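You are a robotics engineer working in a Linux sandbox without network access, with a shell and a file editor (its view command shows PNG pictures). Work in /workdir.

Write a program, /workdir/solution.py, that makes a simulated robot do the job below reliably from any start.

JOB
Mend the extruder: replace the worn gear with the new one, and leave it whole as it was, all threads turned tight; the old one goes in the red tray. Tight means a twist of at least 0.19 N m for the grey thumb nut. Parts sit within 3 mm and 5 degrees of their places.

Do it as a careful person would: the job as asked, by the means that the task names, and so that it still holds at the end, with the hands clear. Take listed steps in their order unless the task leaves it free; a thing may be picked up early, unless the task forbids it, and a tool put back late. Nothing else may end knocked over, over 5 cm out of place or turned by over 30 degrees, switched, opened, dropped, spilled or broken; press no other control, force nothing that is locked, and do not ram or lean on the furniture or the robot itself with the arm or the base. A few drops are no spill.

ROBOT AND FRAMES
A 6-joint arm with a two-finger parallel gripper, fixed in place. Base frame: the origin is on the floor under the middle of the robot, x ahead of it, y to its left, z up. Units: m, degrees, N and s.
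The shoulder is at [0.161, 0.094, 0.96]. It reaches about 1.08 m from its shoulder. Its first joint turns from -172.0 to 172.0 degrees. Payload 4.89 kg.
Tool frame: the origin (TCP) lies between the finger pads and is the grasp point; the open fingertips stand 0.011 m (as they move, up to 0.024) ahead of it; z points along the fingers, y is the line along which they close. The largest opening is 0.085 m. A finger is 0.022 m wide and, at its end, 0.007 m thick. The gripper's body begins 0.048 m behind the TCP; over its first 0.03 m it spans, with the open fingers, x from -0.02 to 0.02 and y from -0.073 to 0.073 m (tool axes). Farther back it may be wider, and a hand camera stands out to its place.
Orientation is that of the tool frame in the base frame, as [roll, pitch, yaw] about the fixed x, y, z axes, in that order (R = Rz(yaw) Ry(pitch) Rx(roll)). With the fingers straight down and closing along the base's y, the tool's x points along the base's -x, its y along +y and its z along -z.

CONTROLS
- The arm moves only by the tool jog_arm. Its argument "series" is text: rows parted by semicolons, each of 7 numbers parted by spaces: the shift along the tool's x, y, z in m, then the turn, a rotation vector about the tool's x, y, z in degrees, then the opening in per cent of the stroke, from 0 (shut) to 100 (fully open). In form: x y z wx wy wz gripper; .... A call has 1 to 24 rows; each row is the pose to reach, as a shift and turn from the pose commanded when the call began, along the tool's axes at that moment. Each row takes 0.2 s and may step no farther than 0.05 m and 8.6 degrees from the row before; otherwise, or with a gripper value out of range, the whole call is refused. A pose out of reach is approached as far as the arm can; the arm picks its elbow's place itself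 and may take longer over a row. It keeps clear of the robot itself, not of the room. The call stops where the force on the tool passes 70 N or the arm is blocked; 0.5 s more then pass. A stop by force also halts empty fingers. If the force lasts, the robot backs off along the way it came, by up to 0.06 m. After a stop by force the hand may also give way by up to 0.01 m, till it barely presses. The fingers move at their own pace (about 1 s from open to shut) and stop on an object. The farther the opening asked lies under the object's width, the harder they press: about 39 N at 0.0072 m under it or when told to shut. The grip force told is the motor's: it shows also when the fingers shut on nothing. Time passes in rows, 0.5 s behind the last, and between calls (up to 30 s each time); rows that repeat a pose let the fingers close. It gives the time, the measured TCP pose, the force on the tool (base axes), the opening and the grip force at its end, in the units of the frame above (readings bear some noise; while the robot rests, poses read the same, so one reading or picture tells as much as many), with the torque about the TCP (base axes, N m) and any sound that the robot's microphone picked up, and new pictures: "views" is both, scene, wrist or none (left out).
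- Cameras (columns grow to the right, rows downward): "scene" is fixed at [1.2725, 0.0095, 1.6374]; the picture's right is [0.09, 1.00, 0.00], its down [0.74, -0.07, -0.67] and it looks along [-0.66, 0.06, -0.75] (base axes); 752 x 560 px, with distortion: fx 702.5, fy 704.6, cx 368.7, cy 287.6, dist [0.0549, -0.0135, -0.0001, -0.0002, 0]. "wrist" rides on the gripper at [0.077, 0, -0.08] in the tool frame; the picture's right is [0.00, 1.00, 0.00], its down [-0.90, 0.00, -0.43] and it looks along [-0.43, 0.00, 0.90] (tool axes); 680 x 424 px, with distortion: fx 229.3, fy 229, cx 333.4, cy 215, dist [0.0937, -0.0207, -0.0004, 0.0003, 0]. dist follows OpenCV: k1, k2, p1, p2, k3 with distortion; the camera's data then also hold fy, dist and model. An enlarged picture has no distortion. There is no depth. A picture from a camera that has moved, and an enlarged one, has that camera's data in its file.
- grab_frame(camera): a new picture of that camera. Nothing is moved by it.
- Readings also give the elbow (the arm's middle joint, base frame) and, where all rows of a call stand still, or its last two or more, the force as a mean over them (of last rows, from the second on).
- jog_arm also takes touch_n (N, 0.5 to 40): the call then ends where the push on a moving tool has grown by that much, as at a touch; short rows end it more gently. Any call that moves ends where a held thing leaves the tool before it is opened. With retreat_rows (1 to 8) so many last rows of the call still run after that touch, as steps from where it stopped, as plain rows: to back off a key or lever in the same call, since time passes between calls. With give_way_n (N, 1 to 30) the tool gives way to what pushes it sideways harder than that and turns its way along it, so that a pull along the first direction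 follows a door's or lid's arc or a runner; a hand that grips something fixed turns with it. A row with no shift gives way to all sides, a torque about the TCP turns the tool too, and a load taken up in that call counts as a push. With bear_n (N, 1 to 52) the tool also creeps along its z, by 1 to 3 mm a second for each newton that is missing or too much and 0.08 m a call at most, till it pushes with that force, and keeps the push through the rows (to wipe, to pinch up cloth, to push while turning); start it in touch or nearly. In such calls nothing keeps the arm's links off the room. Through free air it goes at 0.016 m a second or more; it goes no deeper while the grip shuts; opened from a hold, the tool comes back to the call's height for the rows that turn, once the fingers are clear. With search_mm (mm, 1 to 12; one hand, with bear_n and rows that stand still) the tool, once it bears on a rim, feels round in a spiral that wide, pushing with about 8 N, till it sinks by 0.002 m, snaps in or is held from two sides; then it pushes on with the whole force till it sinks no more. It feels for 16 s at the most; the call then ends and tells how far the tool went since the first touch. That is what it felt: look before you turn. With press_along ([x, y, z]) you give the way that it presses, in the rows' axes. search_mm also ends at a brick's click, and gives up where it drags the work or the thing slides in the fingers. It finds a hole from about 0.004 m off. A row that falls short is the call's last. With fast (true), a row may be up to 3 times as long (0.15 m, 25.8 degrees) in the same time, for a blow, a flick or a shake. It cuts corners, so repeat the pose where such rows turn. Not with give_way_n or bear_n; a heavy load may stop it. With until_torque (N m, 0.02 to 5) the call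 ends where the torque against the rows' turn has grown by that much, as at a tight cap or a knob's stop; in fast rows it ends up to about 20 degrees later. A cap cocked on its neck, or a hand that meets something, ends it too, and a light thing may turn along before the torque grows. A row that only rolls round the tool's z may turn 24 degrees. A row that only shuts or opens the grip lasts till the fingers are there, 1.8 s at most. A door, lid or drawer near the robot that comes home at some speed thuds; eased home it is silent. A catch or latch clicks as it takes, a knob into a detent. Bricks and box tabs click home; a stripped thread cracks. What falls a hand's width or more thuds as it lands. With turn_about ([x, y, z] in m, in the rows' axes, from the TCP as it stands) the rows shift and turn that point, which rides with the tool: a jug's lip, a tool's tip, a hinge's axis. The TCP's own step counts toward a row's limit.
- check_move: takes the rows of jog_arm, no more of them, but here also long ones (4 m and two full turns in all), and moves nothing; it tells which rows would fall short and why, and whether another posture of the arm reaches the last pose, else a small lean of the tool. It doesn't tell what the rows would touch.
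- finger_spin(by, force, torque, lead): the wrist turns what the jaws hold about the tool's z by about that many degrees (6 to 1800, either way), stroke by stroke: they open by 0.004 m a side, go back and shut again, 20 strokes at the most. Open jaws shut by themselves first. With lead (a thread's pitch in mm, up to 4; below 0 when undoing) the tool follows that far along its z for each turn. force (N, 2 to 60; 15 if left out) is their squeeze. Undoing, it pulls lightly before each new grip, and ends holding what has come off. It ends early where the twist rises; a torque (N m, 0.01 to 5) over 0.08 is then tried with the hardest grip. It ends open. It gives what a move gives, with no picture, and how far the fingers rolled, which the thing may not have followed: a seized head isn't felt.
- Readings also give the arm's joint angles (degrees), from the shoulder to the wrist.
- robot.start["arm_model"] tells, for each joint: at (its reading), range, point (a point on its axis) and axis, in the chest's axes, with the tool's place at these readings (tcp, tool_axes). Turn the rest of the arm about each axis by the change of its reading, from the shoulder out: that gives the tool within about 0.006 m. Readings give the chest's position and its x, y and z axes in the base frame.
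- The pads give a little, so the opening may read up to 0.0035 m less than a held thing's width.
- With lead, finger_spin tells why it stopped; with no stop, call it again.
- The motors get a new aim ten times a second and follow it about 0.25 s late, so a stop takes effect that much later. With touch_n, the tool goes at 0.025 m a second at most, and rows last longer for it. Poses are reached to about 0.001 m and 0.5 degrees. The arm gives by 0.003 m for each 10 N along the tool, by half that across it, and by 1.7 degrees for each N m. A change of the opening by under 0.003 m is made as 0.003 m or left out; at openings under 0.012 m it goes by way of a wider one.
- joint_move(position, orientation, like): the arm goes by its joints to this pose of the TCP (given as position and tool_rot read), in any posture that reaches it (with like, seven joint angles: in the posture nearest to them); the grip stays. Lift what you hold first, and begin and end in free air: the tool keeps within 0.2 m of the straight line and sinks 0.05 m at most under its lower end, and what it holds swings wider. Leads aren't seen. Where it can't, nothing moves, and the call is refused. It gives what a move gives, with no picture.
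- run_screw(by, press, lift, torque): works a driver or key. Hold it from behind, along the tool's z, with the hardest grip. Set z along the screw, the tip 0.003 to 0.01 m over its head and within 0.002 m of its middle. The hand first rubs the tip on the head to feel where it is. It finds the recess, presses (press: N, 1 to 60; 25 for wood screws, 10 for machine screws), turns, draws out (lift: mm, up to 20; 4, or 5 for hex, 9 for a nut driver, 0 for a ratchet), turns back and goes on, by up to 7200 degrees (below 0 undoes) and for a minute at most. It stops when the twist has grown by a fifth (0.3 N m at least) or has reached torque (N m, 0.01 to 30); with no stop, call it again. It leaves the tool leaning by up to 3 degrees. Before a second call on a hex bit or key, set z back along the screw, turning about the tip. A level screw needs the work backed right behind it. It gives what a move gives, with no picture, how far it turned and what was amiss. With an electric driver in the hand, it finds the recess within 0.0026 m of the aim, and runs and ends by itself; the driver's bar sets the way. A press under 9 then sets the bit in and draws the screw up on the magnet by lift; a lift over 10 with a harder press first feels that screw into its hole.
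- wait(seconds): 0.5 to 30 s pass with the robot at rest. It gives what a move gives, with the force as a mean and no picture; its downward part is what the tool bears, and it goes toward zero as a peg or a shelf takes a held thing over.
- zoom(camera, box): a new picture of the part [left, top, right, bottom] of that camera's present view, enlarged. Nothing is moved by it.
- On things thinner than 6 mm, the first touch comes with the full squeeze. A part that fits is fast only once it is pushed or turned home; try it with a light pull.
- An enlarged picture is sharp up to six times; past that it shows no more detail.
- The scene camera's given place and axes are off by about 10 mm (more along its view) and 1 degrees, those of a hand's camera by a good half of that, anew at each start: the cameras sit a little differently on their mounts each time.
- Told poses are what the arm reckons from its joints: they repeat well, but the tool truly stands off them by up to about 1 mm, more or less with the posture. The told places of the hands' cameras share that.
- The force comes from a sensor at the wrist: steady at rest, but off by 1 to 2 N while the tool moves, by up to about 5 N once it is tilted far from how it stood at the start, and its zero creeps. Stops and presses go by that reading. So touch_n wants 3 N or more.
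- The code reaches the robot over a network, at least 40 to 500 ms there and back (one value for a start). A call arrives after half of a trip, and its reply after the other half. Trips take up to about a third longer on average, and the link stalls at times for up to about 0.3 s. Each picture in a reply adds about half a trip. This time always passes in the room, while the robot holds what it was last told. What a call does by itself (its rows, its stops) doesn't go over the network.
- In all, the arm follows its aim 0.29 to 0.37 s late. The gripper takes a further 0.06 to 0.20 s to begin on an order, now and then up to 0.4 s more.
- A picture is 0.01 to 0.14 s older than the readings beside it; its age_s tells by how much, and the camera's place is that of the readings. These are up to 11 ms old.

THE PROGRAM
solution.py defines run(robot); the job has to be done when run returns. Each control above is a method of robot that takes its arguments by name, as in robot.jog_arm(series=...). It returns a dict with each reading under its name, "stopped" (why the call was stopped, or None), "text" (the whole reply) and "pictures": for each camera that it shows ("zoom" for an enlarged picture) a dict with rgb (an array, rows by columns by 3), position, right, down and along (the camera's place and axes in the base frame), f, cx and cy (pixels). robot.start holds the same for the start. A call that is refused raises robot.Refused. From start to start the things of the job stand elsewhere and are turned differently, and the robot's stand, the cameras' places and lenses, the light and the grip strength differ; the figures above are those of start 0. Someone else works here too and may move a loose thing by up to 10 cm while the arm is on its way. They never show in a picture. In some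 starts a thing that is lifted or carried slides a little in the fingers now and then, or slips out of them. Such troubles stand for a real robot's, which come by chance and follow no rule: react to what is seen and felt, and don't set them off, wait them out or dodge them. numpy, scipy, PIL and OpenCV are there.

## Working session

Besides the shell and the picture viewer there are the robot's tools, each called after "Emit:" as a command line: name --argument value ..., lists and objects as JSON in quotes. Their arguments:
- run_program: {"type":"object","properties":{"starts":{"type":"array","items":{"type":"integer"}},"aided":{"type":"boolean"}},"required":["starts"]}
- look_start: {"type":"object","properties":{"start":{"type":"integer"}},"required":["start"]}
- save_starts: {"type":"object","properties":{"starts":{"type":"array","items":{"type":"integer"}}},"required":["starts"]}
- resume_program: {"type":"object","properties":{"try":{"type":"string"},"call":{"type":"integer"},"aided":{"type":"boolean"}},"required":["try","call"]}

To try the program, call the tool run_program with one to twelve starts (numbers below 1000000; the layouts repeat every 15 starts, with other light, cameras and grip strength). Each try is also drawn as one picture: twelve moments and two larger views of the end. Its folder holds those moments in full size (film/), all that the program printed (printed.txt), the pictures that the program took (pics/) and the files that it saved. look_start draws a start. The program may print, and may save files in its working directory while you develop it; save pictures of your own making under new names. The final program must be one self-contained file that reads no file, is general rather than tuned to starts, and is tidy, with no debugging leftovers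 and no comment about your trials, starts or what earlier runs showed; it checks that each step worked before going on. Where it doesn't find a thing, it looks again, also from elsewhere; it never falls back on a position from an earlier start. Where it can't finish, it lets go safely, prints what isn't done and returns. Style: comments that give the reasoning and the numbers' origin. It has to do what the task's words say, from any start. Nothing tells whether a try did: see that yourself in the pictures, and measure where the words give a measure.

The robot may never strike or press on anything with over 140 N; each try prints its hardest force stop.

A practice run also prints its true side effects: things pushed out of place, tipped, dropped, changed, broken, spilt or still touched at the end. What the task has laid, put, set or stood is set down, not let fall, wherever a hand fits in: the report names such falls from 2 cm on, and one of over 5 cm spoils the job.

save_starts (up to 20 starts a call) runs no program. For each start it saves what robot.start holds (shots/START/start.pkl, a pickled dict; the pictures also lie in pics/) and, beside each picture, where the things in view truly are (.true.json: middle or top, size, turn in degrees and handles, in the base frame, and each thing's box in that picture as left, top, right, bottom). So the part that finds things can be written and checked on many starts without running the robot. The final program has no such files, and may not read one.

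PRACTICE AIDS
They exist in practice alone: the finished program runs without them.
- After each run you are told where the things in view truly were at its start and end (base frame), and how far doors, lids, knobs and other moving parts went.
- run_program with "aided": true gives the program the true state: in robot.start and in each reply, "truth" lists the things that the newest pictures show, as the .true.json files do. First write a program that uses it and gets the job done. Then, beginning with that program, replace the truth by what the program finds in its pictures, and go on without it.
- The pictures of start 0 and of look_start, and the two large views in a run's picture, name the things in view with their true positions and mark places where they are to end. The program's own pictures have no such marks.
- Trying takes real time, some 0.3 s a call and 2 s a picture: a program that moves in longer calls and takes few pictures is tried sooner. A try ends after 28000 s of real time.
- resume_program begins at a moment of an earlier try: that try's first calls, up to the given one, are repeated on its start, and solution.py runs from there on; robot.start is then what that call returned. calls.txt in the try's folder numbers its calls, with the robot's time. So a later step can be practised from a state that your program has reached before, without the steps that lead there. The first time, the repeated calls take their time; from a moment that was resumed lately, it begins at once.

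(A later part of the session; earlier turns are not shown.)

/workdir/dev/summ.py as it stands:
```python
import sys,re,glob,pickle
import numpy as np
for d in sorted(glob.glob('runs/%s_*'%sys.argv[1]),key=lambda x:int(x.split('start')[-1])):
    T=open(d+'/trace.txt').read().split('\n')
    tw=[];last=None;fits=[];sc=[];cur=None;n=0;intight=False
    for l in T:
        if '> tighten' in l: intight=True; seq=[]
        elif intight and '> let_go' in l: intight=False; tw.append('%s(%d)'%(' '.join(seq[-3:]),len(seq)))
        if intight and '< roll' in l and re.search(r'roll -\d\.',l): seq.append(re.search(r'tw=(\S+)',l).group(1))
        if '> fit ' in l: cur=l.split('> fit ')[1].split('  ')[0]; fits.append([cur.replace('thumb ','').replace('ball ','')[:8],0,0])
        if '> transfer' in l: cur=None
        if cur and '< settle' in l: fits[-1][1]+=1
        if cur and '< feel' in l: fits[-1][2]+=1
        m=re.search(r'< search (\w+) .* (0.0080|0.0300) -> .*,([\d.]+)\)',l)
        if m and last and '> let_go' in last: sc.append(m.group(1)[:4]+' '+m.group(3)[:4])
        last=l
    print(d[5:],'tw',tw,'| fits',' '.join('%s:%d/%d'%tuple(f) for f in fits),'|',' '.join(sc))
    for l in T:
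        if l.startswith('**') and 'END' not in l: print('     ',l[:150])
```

Emit:
run_program --starts '[210,211,212,213,214,215,216,217]'

```text
start 210: the program ran to its end; ended at 688 s after 394 calls; force stops 0; side effects: none; picture: runs/036_start210/film.png
truly, at the start (base frame, m): new gear middle [0.785, -0.1, 0.811], turned -34.0 degrees; blue bridge middle [0.82, 0.05, 0.891], turned -90.0 degrees; grey thumb nut middle [0.82, 0.104, 0.902], turned -90.0 degrees; grey thumb nut middle [0.82, -0.004, 0.902], turned -90.0 degrees; worn gear middle [0.82, 0.042, 0.869], turned -90.0 degrees; tray top [0.79, -0.245, 0.804], turned -90.0 degrees
truly, at the end (base frame, m): new gear middle [0.823, 0.041, 0.869], turned 16.0 degrees; ball bearing middle [0.823, 0.041, 0.884], turned -91.0 degrees; blue bridge middle [0.824, 0.049, 0.891], turned -90.0 degrees; grey thumb nut middle [0.824, 0.103, 0.902], turned 50.0 degrees; grey thumb nut middle [0.823, -0.005, 0.902], turned 46.0 degrees; worn gear middle [0.785, -0.25, 0.815], turned -94.0 degrees; tray top [0.79, -0.245, 0.804], turned -90.0 degrees; extruder middle [0.823, 0.049, 0.851], turned -90.0 degrees; red tray middle [0.79, -0.245, 0.81], turned -90.0 degrees; grey printed cover middle [0.975, 0.11, 0.815], turned -90.0 degrees; sanding block middle [0.99, -0.05, 0.815], turned -75.0 degrees
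truly, parts that move: brass insert of the orange mount slides from 0 (shut) to 10 (open) mm: 0 at the start, 0 to 0 on the way, 0 at the end; brass insert of the blue mount slides from 0 (shut) to 10 (open) mm: 0 at the start, 0 to 0 on the way, 0 at the end; kitchen scale tare button slides from 0 (shut) to 2 (open) mm: -0 at the start, -0 to -0 on the way, -0 at the end
#394 The new gear is in, both nuts are tight and the worn gear lies in the tray.
#394 END t=688 calls=394

start 211: the program ran to its end; ended at 866 s after 444 calls; force stops 0; side effects: none; picture: runs/036_start211/film.png
truly, at the start (base frame, m): new gear middle [0.994, -0.259, 0.811], turned 173.0 degrees; blue bridge middle [0.92, -0.05, 0.891], turned -90.0 degrees; grey thumb nut middle [0.92, 0.004, 0.902], turned -90.0 degrees; grey thumb nut middle [0.92, -0.104, 0.902], turned -90.0 degrees; worn gear middle [0.92, -0.058, 0.869], turned -90.0 degrees; tray top [0.89, -0.345, 0.804], turned -90.0 degrees
truly, at the end (base frame, m): new gear middle [0.92, -0.058, 0.869], turned -169.0 degrees; ball bearing middle [0.92, -0.057, 0.884], turned -76.0 degrees; blue bridge middle [0.92, -0.049, 0.891], turned -90.0 degrees; grey thumb nut middle [0.92, 0.005, 0.902], turned 60.0 degrees; grey thumb nut middle [0.92, -0.103, 0.902], turned 44.0 degrees; worn gear middle [0.884, -0.34, 0.815], turned -82.0 degrees; tray top [0.89, -0.345, 0.804], turned -90.0 degrees; extruder middle [0.92, -0.049, 0.851], turned -90.0 degrees; red tray middle [0.89, -0.345, 0.81], turned -90.0 degrees; grey printed cover middle [1.075, 0.01, 0.815], turned -90.0 degrees; sanding block middle [1.09, -0.15, 0.815], turned -75.0 degrees
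truly, parts that move: brass insert of the orange mount slides from 0 (shut) to 10 (open) mm: 0 at the start, 0 to 0 on the way, 0 at the end; brass insert of the blue mount slides from 0 (shut) to 10 (open) mm: 0 at the start, 0 to 0 on the way, 0 at the end; kitchen scale tare button slides from 0 (shut) to 2 (open) mm: -0 at the start, -0 to -0 on the way, -0 at the end
#444 The new gear is in, both nuts are tight and the worn gear lies in the tray.
#444 END t=866 calls=444

start 212: the program ran to its end; ended at 793 s after 432 calls; force stops 0; side effects: none; picture: runs/036_start212/film.png
truly, at the start (base frame, m): new gear middle [0.766, -0.126, 0.811], turned -56.0 degrees; blue bridge middle [0.77, 0.05, 0.891], turned -90.0 degrees; grey thumb nut middle [0.77, 0.104, 0.902], turned -90.0 degrees; grey thumb nut middle [0.77, -0.004, 0.902], turned -90.0 degrees; worn gear middle [0.77, 0.042, 0.869], turned -90.0 degrees; tray top [0.74, -0.245, 0.804], turned -90.0 degrees; extruder middle [0.77, 0.05, 0.851], turned -90.0 degrees; red tray middle [0.74, -0.245, 0.81], turned -90.0 degrees
truly, at the end (base frame, m): new gear middle [0.772, 0.042, 0.869], turned -37.0 degrees; ball bearing middle [0.772, 0.042, 0.884], turned -92.0 degrees; blue bridge middle [0.772, 0.05, 0.891], turned -90.0 degrees; grey thumb nut middle [0.772, 0.104, 0.902], turned 45.0 degrees; grey thumb nut middle [0.771, -0.004, 0.902], turned 44.0 degrees; worn gear middle [0.74, -0.245, 0.815], turned -95.0 degrees; tray top [0.74, -0.245, 0.804], turned -90.0 degrees; extruder middle [0.771, 0.05, 0.851], turned -90.0 degrees; red tray middle [0.74, -0.245, 0.81], turned -90.0 degrees; grey printed cover middle [0.925, 0.11, 0.815], turned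 -90.0 degrees; sanding block middle [0.94, -0.05, 0.815], turned -75.0 degrees; extruder leaflet middle [0.742, 0.31, 0.8], turned -93.0 degrees
truly, parts that move: brass insert of the orange mount slides from 0 (shut) to 10 (open) mm: 0 at the start, 0 to 0 on the way, 0 at the end; brass insert of the blue mount slides from 0 (shut) to 10 (open) mm: 0 at the start, 0 to 0 on the way, 0 at the end; kitchen scale tare button slides from 0 (shut) to 2 (open) mm: -0 at the start, -0 to -0 on the way, -0 at the end
#226 ball bearing: it is not where it was
#432 The new gear is in, both nuts are tight and the worn gear lies in the tray.
#432 END t=793 calls=432

start 213: the program ran to its end; ended at 681 s after 380 calls; force stops 0; side effects: none; picture: runs/036_start213/film.png
truly, at the start (base frame, m): new gear middle [0.78, -0.289, 0.811], turned 104.0 degrees; ball bearing middle [0.82, -0.108, 0.884], turned -90.0 degrees; blue bridge middle [0.82, -0.1, 0.891], turned -90.0 degrees; grey thumb nut middle [0.82, -0.046, 0.902], turned -90.0 degrees; grey thumb nut middle [0.82, -0.154, 0.902], turned -90.0 degrees; worn gear middle [0.82, -0.108, 0.869], turned -90.0 degrees; tray top [0.79, -0.395, 0.804], turned -90.0 degrees
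truly, at the end (base frame, m): new gear middle [0.822, -0.109, 0.869], turned 125.0 degrees; ball bearing middle [0.822, -0.108, 0.884], turned -89.0 degrees; blue bridge middle [0.822, -0.101, 0.891], turned -89.0 degrees; grey thumb nut middle [0.821, -0.047, 0.902], turned 43.0 degrees; grey thumb nut middle [0.822, -0.155, 0.902], turned 40.0 degrees; worn gear middle [0.795, -0.39, 0.815], turned -88.0 degrees; tray top [0.79, -0.395, 0.804], turned -90.0 degrees; extruder middle [0.821, -0.101, 0.851], turned -89.0 degrees; grey printed cover middle [0.975, -0.04, 0.815], turned -90.0 degrees; red tray middle [0.79, -0.395, 0.81], turned -90.0 degrees; sanding block middle [0.99, -0.2, 0.815], turned -75.0 degrees; extruder leaflet middle [0.797, 0.181, 0.8], turned -92.0 degrees
truly, parts that move: kitchen scale tare button slides from 0 (shut) to 2 (open) mm: -0 at the start, -0 to -0 on the way, -0 at the end; scrap mill drawer slides from 0 (shut) to 85 (open) mm: 0 at the start, 0 to 0 on the way, 0 at the end; brass insert of the orange mount slides from 0 (shut) to 10 (open) mm: 0 at the start, 0 to 0 on the way, 0 at the end
#380 The new gear is in, both nuts are tight and the worn gear lies in the tray.
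#380 END t=681 calls=380

start 214: the program ran to its end; ended at 796 s after 420 calls; force stops 0; side effects: none; picture: runs/036_start214/film.png
truly, at the start (base frame, m): new gear middle [0.904, 0.149, 0.811], turned 43.0 degrees; blue bridge middle [0.87, 0.0, 0.891], turned -90.0 degrees; grey thumb nut middle [0.87, 0.054, 0.902], turned -90.0 degrees; grey thumb nut middle [0.87, -0.054, 0.902], turned -90.0 degrees; worn gear middle [0.87, -0.008, 0.869], turned -90.0 degrees; tray top [0.803, -0.161, 0.804], turned -85.0 degrees
truly, at the end (base frame, m): new gear middle [0.871, -0.009, 0.869], turned 31.0 degrees; blue bridge middle [0.87, -0.001, 0.891], turned -90.0 degrees; grey thumb nut middle [0.871, 0.054, 0.902], turned 34.0 degrees; grey thumb nut middle [0.871, -0.054, 0.902], turned 44.0 degrees; worn gear middle [0.801, -0.162, 0.815], turned -87.0 degrees; tray top [0.803, -0.161, 0.804], turned -85.0 degrees; extruder middle [0.871, 0.0, 0.851], turned -90.0 degrees; red tray middle [0.803, -0.161, 0.81], turned -85.0 degrees; grey printed cover middle [1.025, 0.06, 0.815], turned -90.0 degrees; sanding block middle [1.04, -0.1, 0.815], turned -75.0 degrees
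truly, parts that move: brass insert of the orange mount slides from 0 (shut) to 10 (open) mm: 0 at the start, 0 to 0 on the way, 0 at the end; kitchen scale tare button slides from 0 (shut) to 2 (open) mm: -0 at the start, -0 to -0 on the way, -0 at the end; brass insert of the blue mount slides from 0 (shut) to 10 (open) mm: 0 at the start, 0 to 0 on the way, 0 at the end
#283 second thumb nut: it is not where it was
#420 The new gear is in, both nuts are tight and the worn gear lies in the tray.
#420 END t=796 calls=420

start 215: the program ran to its end; ended at 812 s after 430 calls; force stops 0; side effects: none; picture: runs/036_start215/film.png
truly, at the start (base frame, m): new gear middle [0.841, -0.196, 0.811], turned -35.0 degrees; blue bridge middle [0.82, -0.05, 0.891], turned -90.0 degrees; grey thumb nut middle [0.82, 0.004, 0.902], turned -90.0 degrees; grey thumb nut middle [0.82, -0.104, 0.902], turned -90.0 degrees; worn gear middle [0.82, -0.058, 0.869], turned -90.0 degrees; tray top [0.79, -0.345, 0.804], turned -90.0 degrees; extruder leaflet middle [0.804, 0.26, 0.8], turned -96.0 degrees; extruder middle [0.82, -0.05, 0.851], turned -90.0 degrees
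truly, at the end (base frame, m): new gear middle [0.821, -0.059, 0.869], turned -76.0 degrees; ball bearing middle [0.821, -0.058, 0.884], turned -90.0 degrees; blue bridge middle [0.821, -0.05, 0.891], turned -90.0 degrees; grey thumb nut middle [0.82, 0.004, 0.902], turned 43.0 degrees; grey thumb nut middle [0.822, -0.104, 0.902], turned 44.0 degrees; worn gear middle [0.788, -0.344, 0.815], turned -85.0 degrees; tray top [0.79, -0.345, 0.804], turned -90.0 degrees; extruder middle [0.821, -0.05, 0.851], turned -89.0 degrees; red tray middle [0.79, -0.345, 0.81], turned -90.0 degrees; grey printed cover middle [0.975, 0.01, 0.815], turned -90.0 degrees; sanding block middle [0.99, -0.15, 0.815], turned -75.0 degrees
truly, parts that move: brass insert of the orange mount slides from 0 (shut) to 10 (open) mm: 0 at the start, 0 to 0 on the way, 0 at the end; brass insert of the blue mount slides from 0 (shut) to 10 (open) mm: 0 at the start, 0 to 0 on the way, 0 at the end; kitchen scale tare button slides from 0 (shut) to 2 (open) mm: -0 at the start, -0 to -0 on the way, -0 at the end
#430 The new gear is in, both nuts are tight and the worn gear lies in the tray.
#430 END t=812 calls=430

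start 216: the program ran to its end; ended at 759 s after 385 calls; force stops 0; side effects: none; picture: runs/036_start216/film.png
truly, at the start (base frame, m): new gear middle [0.764, -0.165, 0.811], turned -117.0 degrees; ball bearing middle [0.82, -0.008, 0.884], turned -90.0 degrees; blue bridge middle [0.82, 0.0, 0.891], turned -90.0 degrees; grey thumb nut middle [0.82, 0.054, 0.902], turned -90.0 degrees; grey thumb nut middle [0.82, -0.054, 0.902], turned -90.0 degrees; worn gear middle [0.82, -0.008, 0.869], turned -90.0 degrees; tray top [0.79, -0.295, 0.804], turned -90.0 degrees
truly, at the end (base frame, m): new gear middle [0.822, -0.009, 0.869], turned -103.0 degrees; ball bearing middle [0.821, -0.009, 0.884], turned -88.0 degrees; blue bridge middle [0.821, -0.001, 0.891], turned -90.0 degrees; grey thumb nut middle [0.821, 0.054, 0.902], turned 48.0 degrees; grey thumb nut middle [0.821, -0.054, 0.902], turned 43.0 degrees; worn gear middle [0.79, -0.296, 0.815], turned -97.0 degrees; tray top [0.79, -0.295, 0.804], turned -90.0 degrees; extruder middle [0.821, 0.0, 0.851], turned -90.0 degrees; red tray middle [0.79, -0.295, 0.81], turned -90.0 degrees; grey printed cover middle [0.975, 0.06, 0.815], turned -90.0 degrees; sanding block middle [0.99, -0.1, 0.815], turned -75.0 degrees; extruder leaflet middle [0.78, 0.279, 0.8], turned -94.0 degrees
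truly, parts that move: brass insert of the orange mount slides from 0 (shut) to 10 (open) mm: 0 at the start, 0 to 0 on the way, 0 at the end; brass insert of the blue mount slides from 0 (shut) to 10 (open) mm: 0 at the start, 0 to 0 on the way, 0 at the end; kitchen scale tare button slides from 0 (shut) to 2 (open) mm: -0 at the start, -0 to -0 on the way, -0 at the end
#385 The new gear is in, both nuts are tight and the worn gear lies in the tray.
#385 END t=759 calls=385

start 217: the program ran to its end; ended at 720 s after 392 calls; force stops 0; side effects: none; picture: runs/036_start217/film.png
truly, at the start (base frame, m): new gear middle [0.95, -0.254, 0.811], turned 155.0 degrees; blue bridge middle [0.87, 0.05, 0.891], turned -90.0 degrees; grey thumb nut middle [0.87, 0.104, 0.902], turned -90.0 degrees; grey thumb nut middle [0.87, -0.004, 0.902], turned -90.0 degrees; worn gear middle [0.87, 0.042, 0.869], turned -90.0 degrees; tray top [0.819, -0.14, 0.804], turned -99.0 degrees; red tray middle [0.819, -0.14, 0.81], turned -99.0 degrees; extruder middle [0.87, 0.05, 0.851], turned -90.0 degrees
truly, at the end (base frame, m): new gear middle [0.869, 0.041, 0.869], turned 175.0 degrees; blue bridge middle [0.868, 0.049, 0.891], turned -90.0 degrees; grey thumb nut middle [0.869, 0.103, 0.902], turned 61.0 degrees; grey thumb nut middle [0.869, -0.005, 0.902], turned 24.0 degrees; worn gear middle [0.818, -0.141, 0.815], turned -93.0 degrees; tray top [0.819, -0.14, 0.804], turned -99.0 degrees; extruder middle [0.869, 0.049, 0.851], turned -90.0 degrees; red tray middle [0.819, -0.14, 0.81], turned -99.0 degrees; grey printed cover middle [1.025, 0.11, 0.815], turned -90.0 degrees; sanding block middle [1.04, -0.05, 0.815], turned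 -75.0 degrees
truly, parts that move: brass insert of the orange mount slides from 0 (shut) to 10 (open) mm: 0 at the start, 0 to 0 on the way, 0 at the end; kitchen scale tare button slides from 0 (shut) to 2 (open) mm: -0 at the start, -0 to -0 on the way, -0 at the end
#392 The new gear is in, both nuts are tight and the worn gear lies in the tray.
#392 END t=720 calls=392
```

```bash
cd /workdir && python3 dev/summ.py 036 | cut -c1-250; for d in runs/036_*; do echo $d $(grep -A1 "< free_spot" $d/trace.txt | grep -o "free_spot  -> \[[^]]*\]" | awk '{gsub(/\[/,"");printf "(%.3f %.3f) ", $3, $4}'); done
```

```text
036_start210 tw ['0.13 0.29 0.29(4)', '0.22 0.32 0.34(4)'] | fits new gear:2/4 bearing:2/2 bridge:2/2 second n:2/4 first nu:2/4 | 
      ** brink d=0.170 yaw=180
      ** The new gear is in, both nuts are tight and the worn gear lies in the tray.
036_start211 tw ['0.27 0.34 0.35(5)', '0.20 0.29 0.35(6)'] | fits new gear:2/3 bearing:7/12 bridge:2/2 second n:2/4 first nu:2/4 | 
      ** brink d=0.170 yaw=180
      ** The new gear is in, both nuts are tight and the worn gear lies in the tray.
036_start212 tw ['0.24 0.29 0.30(4)', '0.33 0.25 0.28(5)'] | fits new gear:2/5 bearing:0/0 bearing:5/8 bridge:2/2 second n:2/4 first nu:2/4 | 
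      ** brink d=0.170 yaw=180
      ** ball bearing: it is not where it was
      ** The new gear is in, both nuts are tight and the worn gear lies in the tray.
036_start213 tw ['0.20 0.32 0.34(4)', '0.17 0.35 0.42(7)'] | fits new gear:2/2 bearing:2/2 bridge:2/2 second n:2/4 first nu:2/4 | 
      ** brink d=0.170 yaw=180
      ** The new gear is in, both nuts are tight and the worn gear lies in the tray.
036_start214 tw ['0.22 0.38 0.38(5)', '0.17 0.30 0.31(5)'] | fits new gear:2/5 bearing:2/2 bridge:2/2 second n:0/0 second n:2/4 first nu:2/4 | 
      ** brink d=0.170 yaw=180
      ** second thumb nut: it is not where it was
      ** The new gear is in, both nuts are tight and the worn gear lies in the tray.
036_start215 tw ['0.18 0.36 0.39(7)', '0.24 0.34 0.36(6)'] | fits new gear:3/5 bearing:2/2 bridge:2/2 second n:2/4 first nu:2/4 | 
      ** brink d=0.172 yaw=180
      ** The new gear is in, both nuts are tight and the worn gear lies in the tray.
036_start216 tw ['0.25 0.18 0.31(6)', '0.27 0.19 0.30(7)'] | fits new gear:2/2 bearing:2/2 bridge:2/2 second n:2/4 first nu:2/4 | 
      ** brink d=0.170 yaw=180
      ** The new gear is in, both nuts are tight and the worn gear lies in the tray.
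036_start217 tw ['0.28 0.41 0.46(5)', '0.28 0.34 0.35(5)'] | fits new gear:2/3 bearing:2/2 bridge:2/2 second n:2/4 first nu:2/4 | 
      ** brink d=0.170 yaw=181
      ** The new gear is in, both nuts are tight and the worn gear lies in the tray.
runs/036_start210 (0.720 -0.008) (0.720 0.052) (0.696 -0.122) (0.721 0.112)
runs/036_start211 (0.820 -0.108) (0.821 -0.167) (0.815 0.049) (0.821 -0.234)
runs/036_start212 (0.670 -0.008) (0.670 0.052) (0.647 -0.122) (0.670 0.112)
runs/036_start213 (0.720 -0.158) (0.720 -0.098) (0.696 -0.272) (0.720 -0.038)
runs/036_start214 (0.770 -0.058) (0.771 0.002) (0.729 0.110) (0.789 0.110)
runs/036_start215 (0.720 -0.108) (0.720 -0.048) (0.696 -0.222) (0.720 0.012)
runs/036_start216 (0.720 -0.059) (0.720 0.001) (0.690 -0.160) (0.721 0.061)
runs/036_start217 (0.770 -0.008) (0.770 0.052) (0.747 0.166) (0.747 -0.062)
```

Emit:
run_program --starts '[218,219,220,221,222,223,224]'

```text
start 218: the program ran to its end; ended at 750 s after 394 calls; force stops 0; side effects: none; picture: runs/037_start218/film.png
truly, at the start (base frame, m): new gear middle [0.746, -0.226, 0.811], turned -55.0 degrees; blue bridge middle [0.82, -0.05, 0.891], turned -90.0 degrees; grey thumb nut middle [0.82, 0.004, 0.902], turned -90.0 degrees; grey thumb nut middle [0.82, -0.104, 0.902], turned -90.0 degrees; worn gear middle [0.82, -0.058, 0.869], turned -90.0 degrees; tray top [0.79, -0.345, 0.804], turned -90.0 degrees; extruder leaflet middle [0.783, 0.232, 0.8], turned -93.0 degrees
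truly, at the end (base frame, m): new gear middle [0.822, -0.058, 0.869], turned -36.0 degrees; ball bearing middle [0.822, -0.058, 0.884], turned -89.0 degrees; blue bridge middle [0.822, -0.049, 0.891], turned -89.0 degrees; grey thumb nut middle [0.821, 0.004, 0.902], turned 30.0 degrees; grey thumb nut middle [0.822, -0.104, 0.902], turned 44.0 degrees; worn gear middle [0.785, -0.341, 0.815], turned -85.0 degrees; tray top [0.79, -0.345, 0.804], turned -90.0 degrees; extruder middle [0.822, -0.05, 0.851], turned -89.0 degrees; red tray middle [0.79, -0.345, 0.81], turned -90.0 degrees; grey printed cover middle [0.975, 0.01, 0.815], turned -90.0 degrees; sanding block middle [0.99, -0.15, 0.815], turned -75.0 degrees; extruder leaflet middle [0.783, 0.232, 0.8], turned -93.0 degrees
truly, parts that move: brass insert of the orange mount slides from 0 (shut) to 10 (open) mm: 0 at the start, 0 to 0 on the way, 0 at the end; brass insert of the blue mount slides from 0 (shut) to 10 (open) mm: 0 at the start, 0 to 0 on the way, 0 at the end; kitchen scale tare button slides from 0 (shut) to 2 (open) mm: -0 at the start, -0 to -0 on the way, -0 at the end
#394 The new gear is in, both nuts are tight and the worn gear lies in the tray.
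#394 END t=750 calls=394

start 219: the program ran to its end; ended at 702 s after 401 calls; force stops 0; side effects: none; picture: runs/037_start219/film.png
truly, at the start (base frame, m): new gear middle [0.819, -0.116, 0.811], turned -86.0 degrees; ball bearing middle [0.92, 0.042, 0.884], turned -90.0 degrees; blue bridge middle [0.92, 0.05, 0.891], turned -90.0 degrees; grey thumb nut middle [0.92, 0.104, 0.902], turned -90.0 degrees; grey thumb nut middle [0.92, -0.004, 0.902], turned -90.0 degrees; worn gear middle [0.92, 0.042, 0.869], turned -90.0 degrees; tray top [0.978, -0.181, 0.804], turned 180.0 degrees
truly, at the end (base frame, m): new gear middle [0.921, 0.043, 0.869], turned -77.0 degrees; ball bearing middle [0.921, 0.043, 0.884], turned -30.0 degrees; blue bridge middle [0.921, 0.051, 0.891], turned -90.0 degrees; grey thumb nut middle [0.921, 0.104, 0.902], turned 46.0 degrees; grey thumb nut middle [0.92, -0.004, 0.902], turned 44.0 degrees; worn gear middle [0.977, -0.181, 0.815], turned -86.0 degrees; tray top [0.978, -0.181, 0.804], turned 180.0 degrees; extruder middle [0.921, 0.05, 0.851], turned -90.0 degrees; red tray middle [0.978, -0.181, 0.81], turned 180.0 degrees; grey printed cover middle [1.075, 0.11, 0.815], turned -90.0 degrees; sanding block middle [1.09, -0.05, 0.815], turned -75.0 degrees
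truly, parts that move: brass insert of the orange mount slides from 0 (shut) to 10 (open) mm: 0 at the start, 0 to 0 on the way, 0 at the end; kitchen scale tare button slides from 0 (shut) to 2 (open) mm: -0 at the start, -0 to -0 on the way, -0 at the end
#401 The new gear is in, both nuts are tight and the worn gear lies in the tray.
#401 END t=702 calls=401

start 220: the program ran to its end; ended at 739 s after 427 calls; force stops 0; side effects: none; picture: runs/037_start220/film.png
truly, at the start (base frame, m): new gear middle [0.903, -0.194, 0.811], turned -96.0 degrees; blue bridge middle [0.82, 0.05, 0.891], turned -90.0 degrees; grey thumb nut middle [0.82, 0.104, 0.902], turned -90.0 degrees; grey thumb nut middle [0.82, -0.004, 0.902], turned -90.0 degrees; worn gear middle [0.82, 0.042, 0.869], turned -90.0 degrees; tray top [0.758, -0.119, 0.804], turned 151.0 degrees; red tray middle [0.758, -0.119, 0.81], turned 151.0 degrees; extruder middle [0.82, 0.05, 0.851], turned -90.0 degrees
truly, at the end (base frame, m): new gear middle [0.821, 0.041, 0.869], turned -78.0 degrees; blue bridge middle [0.821, 0.049, 0.891], turned -90.0 degrees; grey thumb nut middle [0.821, 0.103, 0.902], turned 45.0 degrees; grey thumb nut middle [0.821, -0.005, 0.902], turned 58.0 degrees; worn gear middle [0.757, -0.119, 0.815], turned -85.0 degrees; tray top [0.758, -0.119, 0.804], turned 151.0 degrees; extruder middle [0.821, 0.049, 0.851], turned -90.0 degrees; red tray middle [0.758, -0.119, 0.81], turned 151.0 degrees; grey printed cover middle [0.975, 0.11, 0.815], turned -90.0 degrees; sanding block middle [0.99, -0.05, 0.815], turned -75.0 degrees
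truly, parts that move: brass insert of the orange mount slides from 0 (shut) to 10 (open) mm: 0 at the start, 0 to 0 on the way, 0 at the end; kitchen scale tare button slides from 0 (shut) to 2 (open) mm: -0 at the start, -0 to -0 on the way, -0 at the end
#220 new gear: it has slid in the fingers
#254 ball bearing: it is not where it was
#427 The new gear is in, both nuts are tight and the worn gear lies in the tray.
#427 END t=739 calls=427

start 221: the program ran to its end; ended at 724 s after 402 calls; force stops 0; side effects: none; picture: runs/037_start221/film.png
truly, at the start (base frame, m): new gear middle [0.701, -0.126, 0.811], turned 30.0 degrees; blue bridge middle [0.77, 0.05, 0.891], turned -90.0 degrees; grey thumb nut middle [0.77, 0.104, 0.902], turned -90.0 degrees; grey thumb nut middle [0.77, -0.004, 0.902], turned -90.0 degrees; worn gear middle [0.77, 0.042, 0.869], turned -90.0 degrees; tray top [0.74, -0.245, 0.804], turned -90.0 degrees; extruder leaflet middle [0.732, 0.365, 0.8], turned -90.0 degrees
truly, at the end (base frame, m): new gear middle [0.77, 0.041, 0.869], turned 41.0 degrees; blue bridge middle [0.77, 0.05, 0.891], turned -90.0 degrees; grey thumb nut middle [0.77, 0.104, 0.902], turned 42.0 degrees; grey thumb nut middle [0.77, -0.004, 0.902], turned 60.0 degrees; worn gear middle [0.734, -0.24, 0.815], turned -95.0 degrees; tray top [0.74, -0.245, 0.804], turned -90.0 degrees; extruder middle [0.77, 0.05, 0.851], turned -90.0 degrees; red tray middle [0.74, -0.245, 0.81], turned -90.0 degrees; grey printed cover middle [0.925, 0.11, 0.815], turned -90.0 degrees; sanding block middle [0.94, -0.05, 0.815], turned -75.0 degrees
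truly, parts that move: brass insert of the orange mount slides from 0 (shut) to 10 (open) mm: 0 at the start, 0 to 0 on the way, 0 at the end; brass insert of the blue mount slides from 0 (shut) to 10 (open) mm: 0 at the start, 0 to 0 on the way, 0 at the end; kitchen scale tare button slides from 0 (shut) to 2 (open) mm: -0 at the start, -0 to -0 on the way, -0 at the end
#156 bridge: it slipped out of the fingers
#402 The new gear is in, both nuts are tight and the worn gear lies in the tray.
#402 END t=724 calls=402

start 222: the program ran to its end; ended at 718 s after 400 calls; force stops 0; side effects: none; picture: runs/037_start222/film.png
truly, at the start (base frame, m): new gear middle [0.85, -0.146, 0.811], turned -144.0 degrees; blue bridge middle [0.82, 0.0, 0.891], turned -90.0 degrees; grey thumb nut middle [0.82, 0.054, 0.902], turned -90.0 degrees; grey thumb nut middle [0.82, -0.054, 0.902], turned -90.0 degrees; worn gear middle [0.82, -0.008, 0.869], turned -90.0 degrees; tray top [0.79, -0.295, 0.804], turned -90.0 degrees
truly, at the end (base frame, m): new gear middle [0.821, -0.008, 0.869], turned 176.0 degrees; ball bearing middle [0.821, -0.009, 0.884], turned -75.0 degrees; blue bridge middle [0.821, -0.001, 0.891], turned -90.0 degrees; grey thumb nut middle [0.821, 0.053, 0.902], turned 42.0 degrees; grey thumb nut middle [0.821, -0.055, 0.902], turned 54.0 degrees; worn gear middle [0.79, -0.295, 0.815], turned -93.0 degrees; tray top [0.79, -0.295, 0.804], turned -90.0 degrees; extruder middle [0.821, -0.001, 0.851], turned -90.0 degrees; red tray middle [0.79, -0.295, 0.81], turned -90.0 degrees; grey printed cover middle [0.975, 0.06, 0.815], turned -90.0 degrees; sanding block middle [0.99, -0.1, 0.815], turned -75.0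 degrees
truly, parts that move: brass insert of the orange mount slides from 0 (shut) to 10 (open) mm: 0 at the start, 0 to 0 on the way, 0 at the end; brass insert of the blue mount slides from 0 (shut) to 10 (open) mm: 0 at the start, 0 to 0 on the way, 0 at the end; kitchen scale tare button slides from 0 (shut) to 2 (open) mm: -0 at the start, -0 to -0 on the way, -0 at the end
#400 The new gear is in, both nuts are tight and the worn gear lies in the tray.
#400 END t=718 calls=400

start 223: the program ran to its end; ended at 784 s after 405 calls; force stops 0; side effects: none; picture: runs/037_start223/film.png
truly, at the start (base frame, m): new gear middle [0.88, -0.157, 0.811], turned -90.0 degrees; ball bearing middle [0.92, -0.008, 0.884], turned -90.0 degrees; blue bridge middle [0.92, 0.0, 0.891], turned -90.0 degrees; grey thumb nut middle [0.92, 0.054, 0.902], turned -90.0 degrees; grey thumb nut middle [0.92, -0.054, 0.902], turned -90.0 degrees; worn gear middle [0.92, -0.008, 0.869], turned -90.0 degrees; tray top [0.957, -0.265, 0.804], turned -3.0 degrees
truly, at the end (base frame, m): new gear middle [0.919, -0.008, 0.869], turned -78.0 degrees; blue bridge middle [0.919, 0.0, 0.891], turned -89.0 degrees; grey thumb nut middle [0.918, 0.054, 0.902], turned 47.0 degrees; grey thumb nut middle [0.921, -0.054, 0.902], turned 42.0 degrees; worn gear middle [0.955, -0.265, 0.815], turned -91.0 degrees; tray top [0.957, -0.265, 0.804], turned -3.0 degrees; extruder middle [0.92, 0.0, 0.851], turned -89.0 degrees; red tray middle [0.957, -0.265, 0.81], turned -3.0 degrees; grey printed cover middle [1.075, 0.06, 0.815], turned -90.0 degrees; sanding block middle [1.09, -0.1, 0.815], turned -75.0 degrees; extruder leaflet middle [0.896, 0.267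, 0.8], turned -94.0 degrees
truly, parts that move: brass insert of the orange mount slides from 0 (shut) to 10 (open) mm: 0 at the start, 0 to 0 on the way, 0 at the end; kitchen scale tare button slides from 0 (shut) to 2 (open) mm: -0 at the start, -0 to -0 on the way, -0 at the end
#405 The new gear is in, both nuts are tight and the worn gear lies in the tray.
#405 END t=784 calls=405

start 224: the program ran to its end; ended at 863 s after 417 calls; force stops 0; side effects: none; picture: runs/037_start224/film.png
truly, at the start (base frame, m): new gear middle [0.866, -0.075, 0.811], turned 104.0 degrees; blue bridge middle [0.82, 0.1, 0.891], turned -90.0 degrees; grey thumb nut middle [0.82, 0.154, 0.902], turned -90.0 degrees; grey thumb nut middle [0.82, 0.046, 0.902], turned -90.0 degrees; worn gear middle [0.82, 0.092, 0.869], turned -90.0 degrees; tray top [0.79, -0.195, 0.804], turned -90.0 degrees; red tray middle [0.79, -0.195, 0.81], turned -90.0 degrees
truly, at the end (base frame, m): new gear middle [0.821, 0.092, 0.869], turned 112.0 degrees; blue bridge middle [0.821, 0.1, 0.891], turned -89.0 degrees; grey thumb nut middle [0.82, 0.154, 0.902], turned 44.0 degrees; grey thumb nut middle [0.821, 0.046, 0.902], turned 38.0 degrees; worn gear middle [0.789, -0.195, 0.815], turned -90.0 degrees; tray top [0.79, -0.195, 0.804], turned -90.0 degrees; extruder middle [0.821, 0.1, 0.851], turned -89.0 degrees; red tray middle [0.79, -0.195, 0.81], turned -90.0 degrees; sanding block middle [0.99, 0.0, 0.815], turned -75.0 degrees; grey printed cover middle [0.975, 0.16, 0.815], turned -90.0 degrees
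truly, parts that move: kitchen scale tare button slides from 0 (shut) to 2 (open) mm: -0 at the start, -0 to -0 on the way, -0 at the end; scrap mill crank turns from 0 (shut) to 360 (open) degrees: 0 at the start, 0 to 0 on the way, 0 at the end; brass insert of the orange mount slides from 0 (shut) to 10 (open) mm: 0 at the start, 0 to 0 on the way, 0 at the end; brass insert of the blue mount slides from 0 (shut) to 10 (open) mm: 0 at the start, 0 to 0 on the way, 0 at the end
#208 new gear: it slipped out of the fingers
#344 first thumb nut: it is not where it was
#417 The new gear is in, both nuts are tight and the worn gear lies in the tray.
#417 END t=863 calls=417
```

```bash
cd /workdir && python3 dev/summ.py 037 | grep -v "The new gear is in" | cut -c1-250; for d in runs/037_*; do echo $d $(grep -A1 "< free_spot" $d/trace.txt | grep -o "free_spot  -> \[[^]]*\]" | awk '{gsub(/\[/,"");printf "(%.3f %.3f) ", $3, $4}'); done; sed -n '/> fit ball bearing/,/> fit bridge/p' runs/036_start211/trace.txt | cut -c1-210 | grep -v "^ *> \(has_slid\|binds\|close_look\)" | head -70
```

```text
037_start218 tw ['0.18 0.34 0.36(4)', '0.26 0.30 0.35(6)'] | fits new gear:2/2 bearing:2/2 bridge:2/2 second n:2/4 first nu:2/4 | 
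      ** brink d=0.170 yaw=180
037_start219 tw ['0.07 0.32 0.37(7)', '0.09 0.30 0.35(7)'] | fits new gear:2/2 bearing:2/2 bridge:2/2 second n:2/4 first nu:2/4 | 
      ** brink d=0.170 yaw=180
037_start220 tw ['0.21 0.26 0.37(8)', '0.21 0.41 0.48(5)'] | fits new gear:1/3 new gear:2/2 bearing:0/0 bearing:2/2 bridge:2/2 second n:2/4 first nu:2/4 | 
      ** brink d=0.172 yaw=180
      ** new gear: it has slid in the fingers
      ** ball bearing: it is not where it was
037_start221 tw ['0.27 0.20 0.33(8)', '0.23 0.31 0.34(4)'] | fits new gear:2/2 bearing:2/2 bridge:2/2 second n:2/4 first nu:2/4 | 
      ** brink d=0.170 yaw=180
      ** bridge: it slipped out of the fingers
037_start222 tw ['0.22 0.39 0.32(5)', '0.22 0.43 0.48(5)'] | fits new gear:2/6 bearing:2/2 bridge:2/2 second n:2/4 first nu:2/4 | 
      ** brink d=0.170 yaw=180
037_start223 tw ['0.16 0.28 0.29(4)', '0.19 0.13 0.35(7)'] | fits new gear:2/2 bearing:2/2 bridge:2/2 second n:2/4 first nu:2/4 | 
      ** brink d=0.170 yaw=180
037_start224 tw ['0.29 0.32 0.39(5)', '0.29 0.35 0.37(6)'] | fits new gear:1/1 new gear:2/2 bearing:2/2 bridge:2/2 second n:2/4 first nu:0/0 first nu:2/4 | 
      ** brink d=0.170 yaw=181
      ** new gear: it slipped out of the fingers
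      ** first thumb nut: it is not where it was
runs/037_start218 (0.721 -0.107) (0.721 -0.046) (0.685 -0.196) (0.721 0.013)
runs/037_start219 (0.820 -0.007) (0.820 0.053) (0.778 0.125) (0.814 -0.055)
runs/037_start220 (0.720 -0.008) (0.720 0.052) (0.678 0.124) (0.738 0.160) (0.732 0.106)
runs/037_start221 (0.670 -0.008) (0.670 0.052) (0.628 0.130) (0.634 -0.104) (0.670 0.112)
runs/037_start222 (0.720 -0.058) (0.721 0.002) (0.696 0.116) (0.720 -0.124)
runs/037_start223 (0.819 -0.057) (0.820 0.003) (0.801 -0.171) (0.819 0.063)
runs/037_start224 (0.720 0.042) (0.720 0.102) (0.702 -0.066) (0.720 0.162)
 > fit ball bearing  [#238 t=469]
  > take ball bearing  [#238 t=469]
   > pick_up ball bearing  [#238 t=469]
    > locate ball bearing BEARING [0.8221 -0.2327 0.8012 -91.9277] ()  [#238 t=469]
     < search BEARING [0.8221 -0.2327 0.8012 -91.9277] 0.0500 () -> ([0.8220 -0.2320 0.8012 0.0000],1.0000) pic#240
     < trace BEARING [0.8220 -0.2320 0.8012 0.0000] 0.0022 -> [0.8220 -0.2322 0.8012 -0.0000] q=(48, 24.0, 0.03) pic#240
    < locate  -> ([0.8220 -0.2322 0.8012 -0.0000],view)
    < best_grip ball bearing [0.8220 -0.2322 0.8012 -0.0000] view -> (-16.9460,0)
     < search BEARING [0.8220 -0.2322 0.8012 -0.0000] 0.0080 () -> ([0.8219 -0.2327 0.8012 0.0000],1.0000) pic#243
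     < trace BEARING [0.8219 -0.2327 0.8012 0.0000] 0.0022 -> [0.8220 -0.2327 0.8012 0.0000] q=(48, 24.0, 0.05) pic#243
    < close_look  -> [0.8220 -0.2327 0.8012 0.0000]
    > close_on ball bearing -16.9460 0.0000 0  [#243 t=479]
     < settle [0.8220 -0.2327 0.8364] -16.9460 0.0000 -> None miss=[0.4191 0.9145 -0.3006]
     < feel 0.8264 4 -> False p=[0.8226 -0.2316 0.8257] tw=0.02 w=0.0343 j6=-10 
     < search BEARING [0.8220 -0.2327 0.8012 0.0000] 0.0040 () -> ([0.8221 -0.2311 0.8012 0.0000],1.0000) pic#251
     < trace BEARING [0.8221 -0.2311 0.8012 0.0000] 0.0022 -> [0.8220 -0.2312 0.8012 0.0000] q=(48, 24.0, 0.04) pic#251
    < close_look  -> [0.8220 -0.2312 0.8012 0.0000]
    < search BEARING [0.9207 -0.0565 0.9358 17.4010] 0.0040 () -> ([0.9208 -0.0563 0.9358 0.0000],1.0000) pic#254
    < trace BEARING [0.9208 -0.0563 0.9358 0.0000] 0.0022 -> [0.9207 -0.0565 0.9358 0.0000] q=(48, 24.0, 0.06) pic#254
   < close_look  -> [0.9207 -0.0565 0.9358 0.0000]
  < has_slid  -> False
  > sight_extruder   [#254 t=494]
   < trace DECK [0.9210 -0.0495 0.8012 -89.6656] 0.0040 -> [0.9209 -0.0496 0.8012 -89.6202] q=(74, 24.7, -0.15) pic#255
  > thread_on ball bearing [0.9216 -0.0577 0.9059] 0.3344  [#255 t=494]
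   < settle [0.9216 -0.0577 0.9229] 0.3344 0.0000 -> None miss=[-0.1093 0.1133 0.2999]
   < feel 0.9019 5 -> True p=[0.9214 -0.0578 0.9186] tw=0.00 w=0.0211 j6=-13 stopped in row 5: the force on the tool changed by
    < feel 0.9229 8 0.0030 -> False p=[0.9218 -0.0570 0.9224] tw=0.00 w=0.0211 j6=-13 
   < binds  -> False
     < search BEARING [0.9213 -0.0568 0.8977 -0.1000] 0.0040 () -> ([0.9214 -0.0567 0.8977 0.0000],1.0000) pic#260
     < trace BEARING [0.9214 -0.0567 0.8977 0.0000] 0.0022 -> [0.9213 -0.0568 0.8977 0.0000] q=(48, 24.0, 0.06) pic#260
    < close_look  -> [0.9213 -0.0568 0.8977 0.0000]
   < has_slid  -> False
   < settle [0.9216 -0.0577 0.9229] 0.3344 0.0000 -> None miss=[-0.0093 0.4133 -0.6001]
   < feel 0.9019 5 -> True p=[0.9214 -0.0576 0.9182] tw=0.00 w=0.0211 j6=-13 stopped in row 5: the force on the tool changed by
    < feel 0.9229 8 0.0030 -> False p=[0.9217 -0.0574 0.9230] tw=0.00 w=0.0211 j6=-13 
   < binds  -> False
     < search BEARING [0.9212 -0.0572 0.8983 -0.0000] 0.0040 () -> ([0.9213 -0.0571 0.8983 0.0000],1.0000) pic#266
     < trace BEARING [0.9213 -0.0571 0.8983 0.0000] 0.0022 -> [0.9212 -0.0572 0.8983 0.0000] q=(48, 24.0, 0.06) pic#266
    < close_look  -> [0.9212 -0.0572 0.8983 0.0000]
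   < has_slid  -> False
   < settle [0.9225 -0.0577 0.9229] 0.3344 0.0000 -> None miss=[0.0907 1.0133 -0.2001]
   < feel 0.9019 5 -> True p=[0.9224 -0.0570 0.9195] tw=-0.01 w=0.0211 j6=-13 stopped in row 5: the force on the tool changed by
    < feel 0.9229 8 0.0030 -> False p=[0.9227 -0.0570 0.9231] tw=0.00 w=0.0211 j6=-13 
   < binds  -> False
     < search BEARING [0.9222 -0.0568 0.8984 -0.0005] 0.0040 () -> ([0.9223 -0.0567 0.8984 0.0000],1.0000) pic#274
     < trace BEARING [0.9223 -0.0567 0.8984 0.0000] 0.0022 -> [0.9222 -0.0568 0.8984 0.0000] q=(48, 24.0, 0.06) pic#274
    < close_look  -> [0.9222 -0.0568 0.8984 0.0000]
   < has_slid  -> False
   < settle [0.9207 -0.0577 0.9229] 0.3344 0.0000 -> None miss=[0.2907 0.9133 -0.4001]
   < feel 0.9019 5 -> True p=[0.9212 -0.0574 0.9184] tw=-0.02 w=0.0211 j6=-13 stopped in row 6: the force on the tool changed by
    < feel 0.9229 8 0.0030 -> False p=[0.9206 -0.0574 0.9228] tw=-0.01 w=0.0211 j6=-13 
   < binds  -> False
     < search BEARING [0.9201 -0.0572 0.8981 0.0005] 0.0040 () -> ([0.9202 -0.0570 0.8981 0.0000],1.0000) pic#282
     < trace BEARING [0.9202 -0.0570 0.8981 0.0000] 0.0022 -> [0.9201 -0.0572 0.8981 0.0000] q=(48, 24.0, 0.06) pic#282
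    < close_look  -> [0.9201 -0.0572 0.8981 0.0000]
   < has_slid  -> False
   < settle [0.9221 -0.0569 0.9229] 0.3344 0.0000 -> None miss=[0.1407 0.8339 -0.4001]
   < feel 0.9019 5 -> True p=[0.9219 -0.0560 0.9195] tw=0.00 w=0.0211 j6=-13 stopped in row 5: the force on the tool changed by
    < feel 0.9229 8 0.0030 -> False p=[0.9223 -0.0559 0.9230] tw=-0.01 w=0.0211 j6=-13 
   < binds  -> False
     < search BEARING [0.9218 -0.0557 0.8983 -0.0005] 0.0040 () -> ([0.9219 -0.0556 0.8983 0.0000],1.0000) pic#290
     < trace BEARING [0.9219 -0.0556 0.8983 0.0000] 0.0022 -> [0.9218 -0.0557 0.8983 0.0000] q=(48, 24.0, 0.06) pic#290
    < close_look  -> [0.9218 -0.0557 0.8983 0.0000]
   < has_slid  -> False
   < settle [0.9212 -0.0585 0.9229] 0.3344 0.0000 -> None miss=[0.0407 0.2928 -0.4001]
   < feel 0.9019 5 -> True p=[0.9209 -0.0581 0.9060] tw=0.01 w=0.0211 j6=-13 stopped in row 11: the force on the tool changed b
  < thread_on  -> True
  > let_go   [#292 t=542]
  < search BEARING [0.9210 -0.0576 0.8812 -89.6202] 0.0040 -> ([0.9207 -0.0578 0.8812 0.0000],0.9843) pic#295
> carry_out fit bridge  [#295 t=546]
```

```bash
cd /workdir && sed -n '/> fit ball bearing/,/> fit bridge/p' runs/036_start212/trace.txt | cut -c1-210 | grep -v "^ *> \(has_slid\|binds\|close_look\)" | sed -n '/thread_on/,$p' | head -40
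```

```text
  > thread_on ball bearing [0.7706 0.0416 0.9051] 0.0027  [#246 t=449]
   < settle [0.7706 0.0416 0.9221] 0.0027 0.0000 -> None miss=[0.7258 0.0258 -0.6001]
   < feel 0.9011 5 -> True p=[0.7709 0.0418 0.9174] tw=-0.02 w=0.0221 j6=-8 stopped in row 5: the force on the tool changed by
    < feel 0.9221 8 0.0030 -> False p=[0.7710 0.0416 0.9225] tw=-0.02 w=0.0221 j6=-8 
   < binds  -> False
     < search BEARING [0.7709 0.0418 0.8976 0.1000] 0.0040 () -> ([0.7710 0.0420 0.8976 0.0000],1.0000) pic#255
     < trace BEARING [0.7710 0.0420 0.8976 0.0000] 0.0022 -> [0.7709 0.0418 0.8976 0.0000] q=(48, 24.0, 0.05) pic#255
    < close_look  -> [0.7709 0.0418 0.8976 0.0000]
   < has_slid  -> False
   < settle [0.7706 0.0416 0.9221] 0.0027 0.0000 -> None miss=[0.4258 0.0258 0.3999]
   < feel 0.9011 5 -> True p=[0.7708 0.0417 0.9175] tw=-0.02 w=0.0221 j6=-8 stopped in row 5: the force on the tool changed by
    < feel 0.9221 8 0.0030 -> False p=[0.7711 0.0416 0.9220] tw=-0.02 w=0.0221 j6=-8 
   < binds  -> False
     < search BEARING [0.7710 0.0418 0.8971 -0.0000] 0.0040 () -> ([0.7711 0.0419 0.8971 0.0000],1.0000) pic#259
     < trace BEARING [0.7711 0.0419 0.8971 0.0000] 0.0022 -> [0.7710 0.0418 0.8971 0.0000] q=(48, 24.0, 0.05) pic#259
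    < close_look  -> [0.7710 0.0418 0.8971 0.0000]
   < has_slid  -> False
   < settle [0.7715 0.0416 0.9221] 0.0027 0.0000 -> None miss=[0.7258 -0.7742 -0.2001]
   < feel 0.9011 5 -> True p=[0.7722 0.0409 0.9186] tw=0.01 w=0.0221 j6=-8 stopped in row 5: the force on the tool changed by
    < feel 0.9221 8 0.0030 -> False p=[0.7721 0.0410 0.9217] tw=-0.03 w=0.0221 j6=-8 
   < binds  -> False
     < search BEARING [0.7720 0.0412 0.8968 -0.0000] 0.0040 () -> ([0.7721 0.0413 0.8968 0.0000],1.0000) pic#267
     < trace BEARING [0.7721 0.0413 0.8968 0.0000] 0.0022 -> [0.7720 0.0412 0.8968 0.0000] q=(48, 24.0, 0.05) pic#267
    < close_look  -> [0.7720 0.0412 0.8968 0.0000]
   < has_slid  -> False
   < settle [0.7697 0.0416 0.9221] 0.0027 0.0000 -> None miss=[0.2258 0.2258 -0.3001]
   < feel 0.9011 5 -> True p=[0.7703 0.0417 0.9051] tw=0.00 w=0.0221 j6=-8 stopped in row 11: the force on the tool changed b
  < thread_on  -> True
  > let_go   [#269 t=476]
  < search BEARING [0.7705 0.0418 0.8802 -89.9758] 0.0040 -> ([0.7702 0.0419 0.8802 0.0000],0.9969) pic#272
> carry_out fit bridge  [#272 t=479]
 > fit bridge  [#272 t=479]
```

```bash
cd /workdir && cat runs/036_*/trace.txt runs/037_*/trace.txt | grep '!!' | sed 's/#[0-9]*//; s/[0-9.]\+/N/g' | cut -c1-170 | sort | uniq -c | sort -rn | head -30; echo; sed -n '/> carry_out park bridge/,/> carry_out park ball/p' runs/037_start221/trace.txt | grep -v "search" | cut -c1-200 | head -50
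```

```text
     30    !!  stopped in row N: the torque grew by the amount asked; the commanded pose is now the measured one
      2    !!  stopped in row N: the held thing left the tool; the commanded pose is now the measured one

> carry_out park bridge  [#143 t=275]
 > park bridge  [#143 t=275]
  > free_spot bridge  [#143 t=275]
   < best_grip bridge [0.6279 0.1299 0.8002 -90.0381] view -> (89.9619,0)
  < free_spot  -> [0.6279 0.1299 0.8002 89.9619]
  > take bridge  [#145 t=277]
   > take_off bridge  [#145 t=277]
    > sight_extruder   [#146 t=278]
     < trace DECK [0.7699 0.0499 0.8002 -90.0381] 0.0040 -> [0.7700 0.0499 0.8002 -90.0872] q=(47, 12.0, 0.11) pic#147
    > close_on bridge -90.0872  [#148 t=281]
     < settle [0.7700 0.0499 0.9230] -90.0872 0.0000 -> None miss=[0.1601 -0.3218 0.1670]
     < feel 0.9120 4 -> False p=[0.7701 0.0498 0.9122] tw=0.00 w=0.0408 j6=83 
   > binds 0.0240  [#151 t=285]
    < feel 0.9360 8 0.0030 -> False p=[0.7701 0.0498 0.9359] tw=-0.02 w=0.0281 j6=83 
   < binds  -> False
  > set_down [0.6279 0.1299 0.8002 89.9619]  [#153 t=289]
   !! #156 stopped in row 3: the held thing left the tool; the commanded pose is now the measured one
** bridge: it slipped out of the fingers
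 > clear_hand   [#156 t=297]
 > hunt bridge  [#159 t=301]
  > triangulate bridge [0.6274 0.1304 0.9602]  [#159 t=301]
  < triangulate  -> [0.6162 0.1383 0.8017 -90.0000]
 < hunt  -> None pose=[0.6162 0.1383 0.8002 -90.0000] seated=False
 > park bridge  [#163 t=309]
  > free_spot bridge  [#163 t=309]
   < best_grip bridge [0.6340 -0.1041 0.8002 -90.0872] view -> (89.9128,0)
  < free_spot  -> [0.6340 -0.1041 0.8002 89.9128]
  > take bridge  [#165 t=315]
   > pick_up bridge  [#165 t=315]
    > locate bridge BRIDGE [0.6162 0.1383 0.8002 -90.0000] ()  [#165 t=315]
     < trace BRIDGE [0.6166 0.1361 0.8002 -90.0000] 0.0095 -> [0.6180 0.1363 0.8002 -87.3300] q=(72, 12.0, -0.01) pic#167
    < locate  -> ([0.6180 0.1363 0.8002 92.6700],view)
    < best_grip bridge [0.6180 0.1363 0.8002 92.6700] view -> (92.6700,0)
    > close_look bridge [0.6180 0.1363 0.8002 92.6700] 0.0080  [#169 t=326]
     < trace BRIDGE [0.6180 0.1363 0.8002 92.6700] 0.0080 -> [0.6186 0.1365 0.8002 92.5811] q=(69, 12.0, -0.06) pic#170
    < close_look  -> [0.6186 0.1365 0.8002 92.5811]
    > close_on bridge 92.5811 0.0000 0  [#170 t=326]
     < settle [0.6186 0.1365 0.8360] 92.5811 0.0000 -> None miss=[-0.5475 0.0125 0.7670]
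     < feel 0.8250 4 -> False p=[0.6182 0.1364 0.8251] tw=-0.01 w=0.0399 j6=-92 
    > close_look bridge [0.6186 0.1365 0.8002 92.5811] 0.0040  [#173 t=330]
     < trace BRIDGE [0.6186 0.1365 0.8002 92.5811] 0.0040 -> [0.6183 0.1366 0.8002 92.6113] q=(65, 12.0, -0.06) pic#174
    < close_look  -> [0.6183 0.1366 0.8002 92.6113]
  > set_down [0.6340 -0.1041 0.8002 89.9128]  [#175 t=331]
   < feel 0.8332 3 -> False p=[0.6338 -0.1044 0.8332] tw=0.00 w=0.0281 j6=-113 
   < feel 0.8002 3 -> True p=[0.6344 -0.1046 0.8254] tw=0.00 w=0.0281 j6=-113 stopped in row 7: the force on the tool changed by
   > let_go   [#179 t=339]
> carry_out park ball bearing  [#181 t=342]
```

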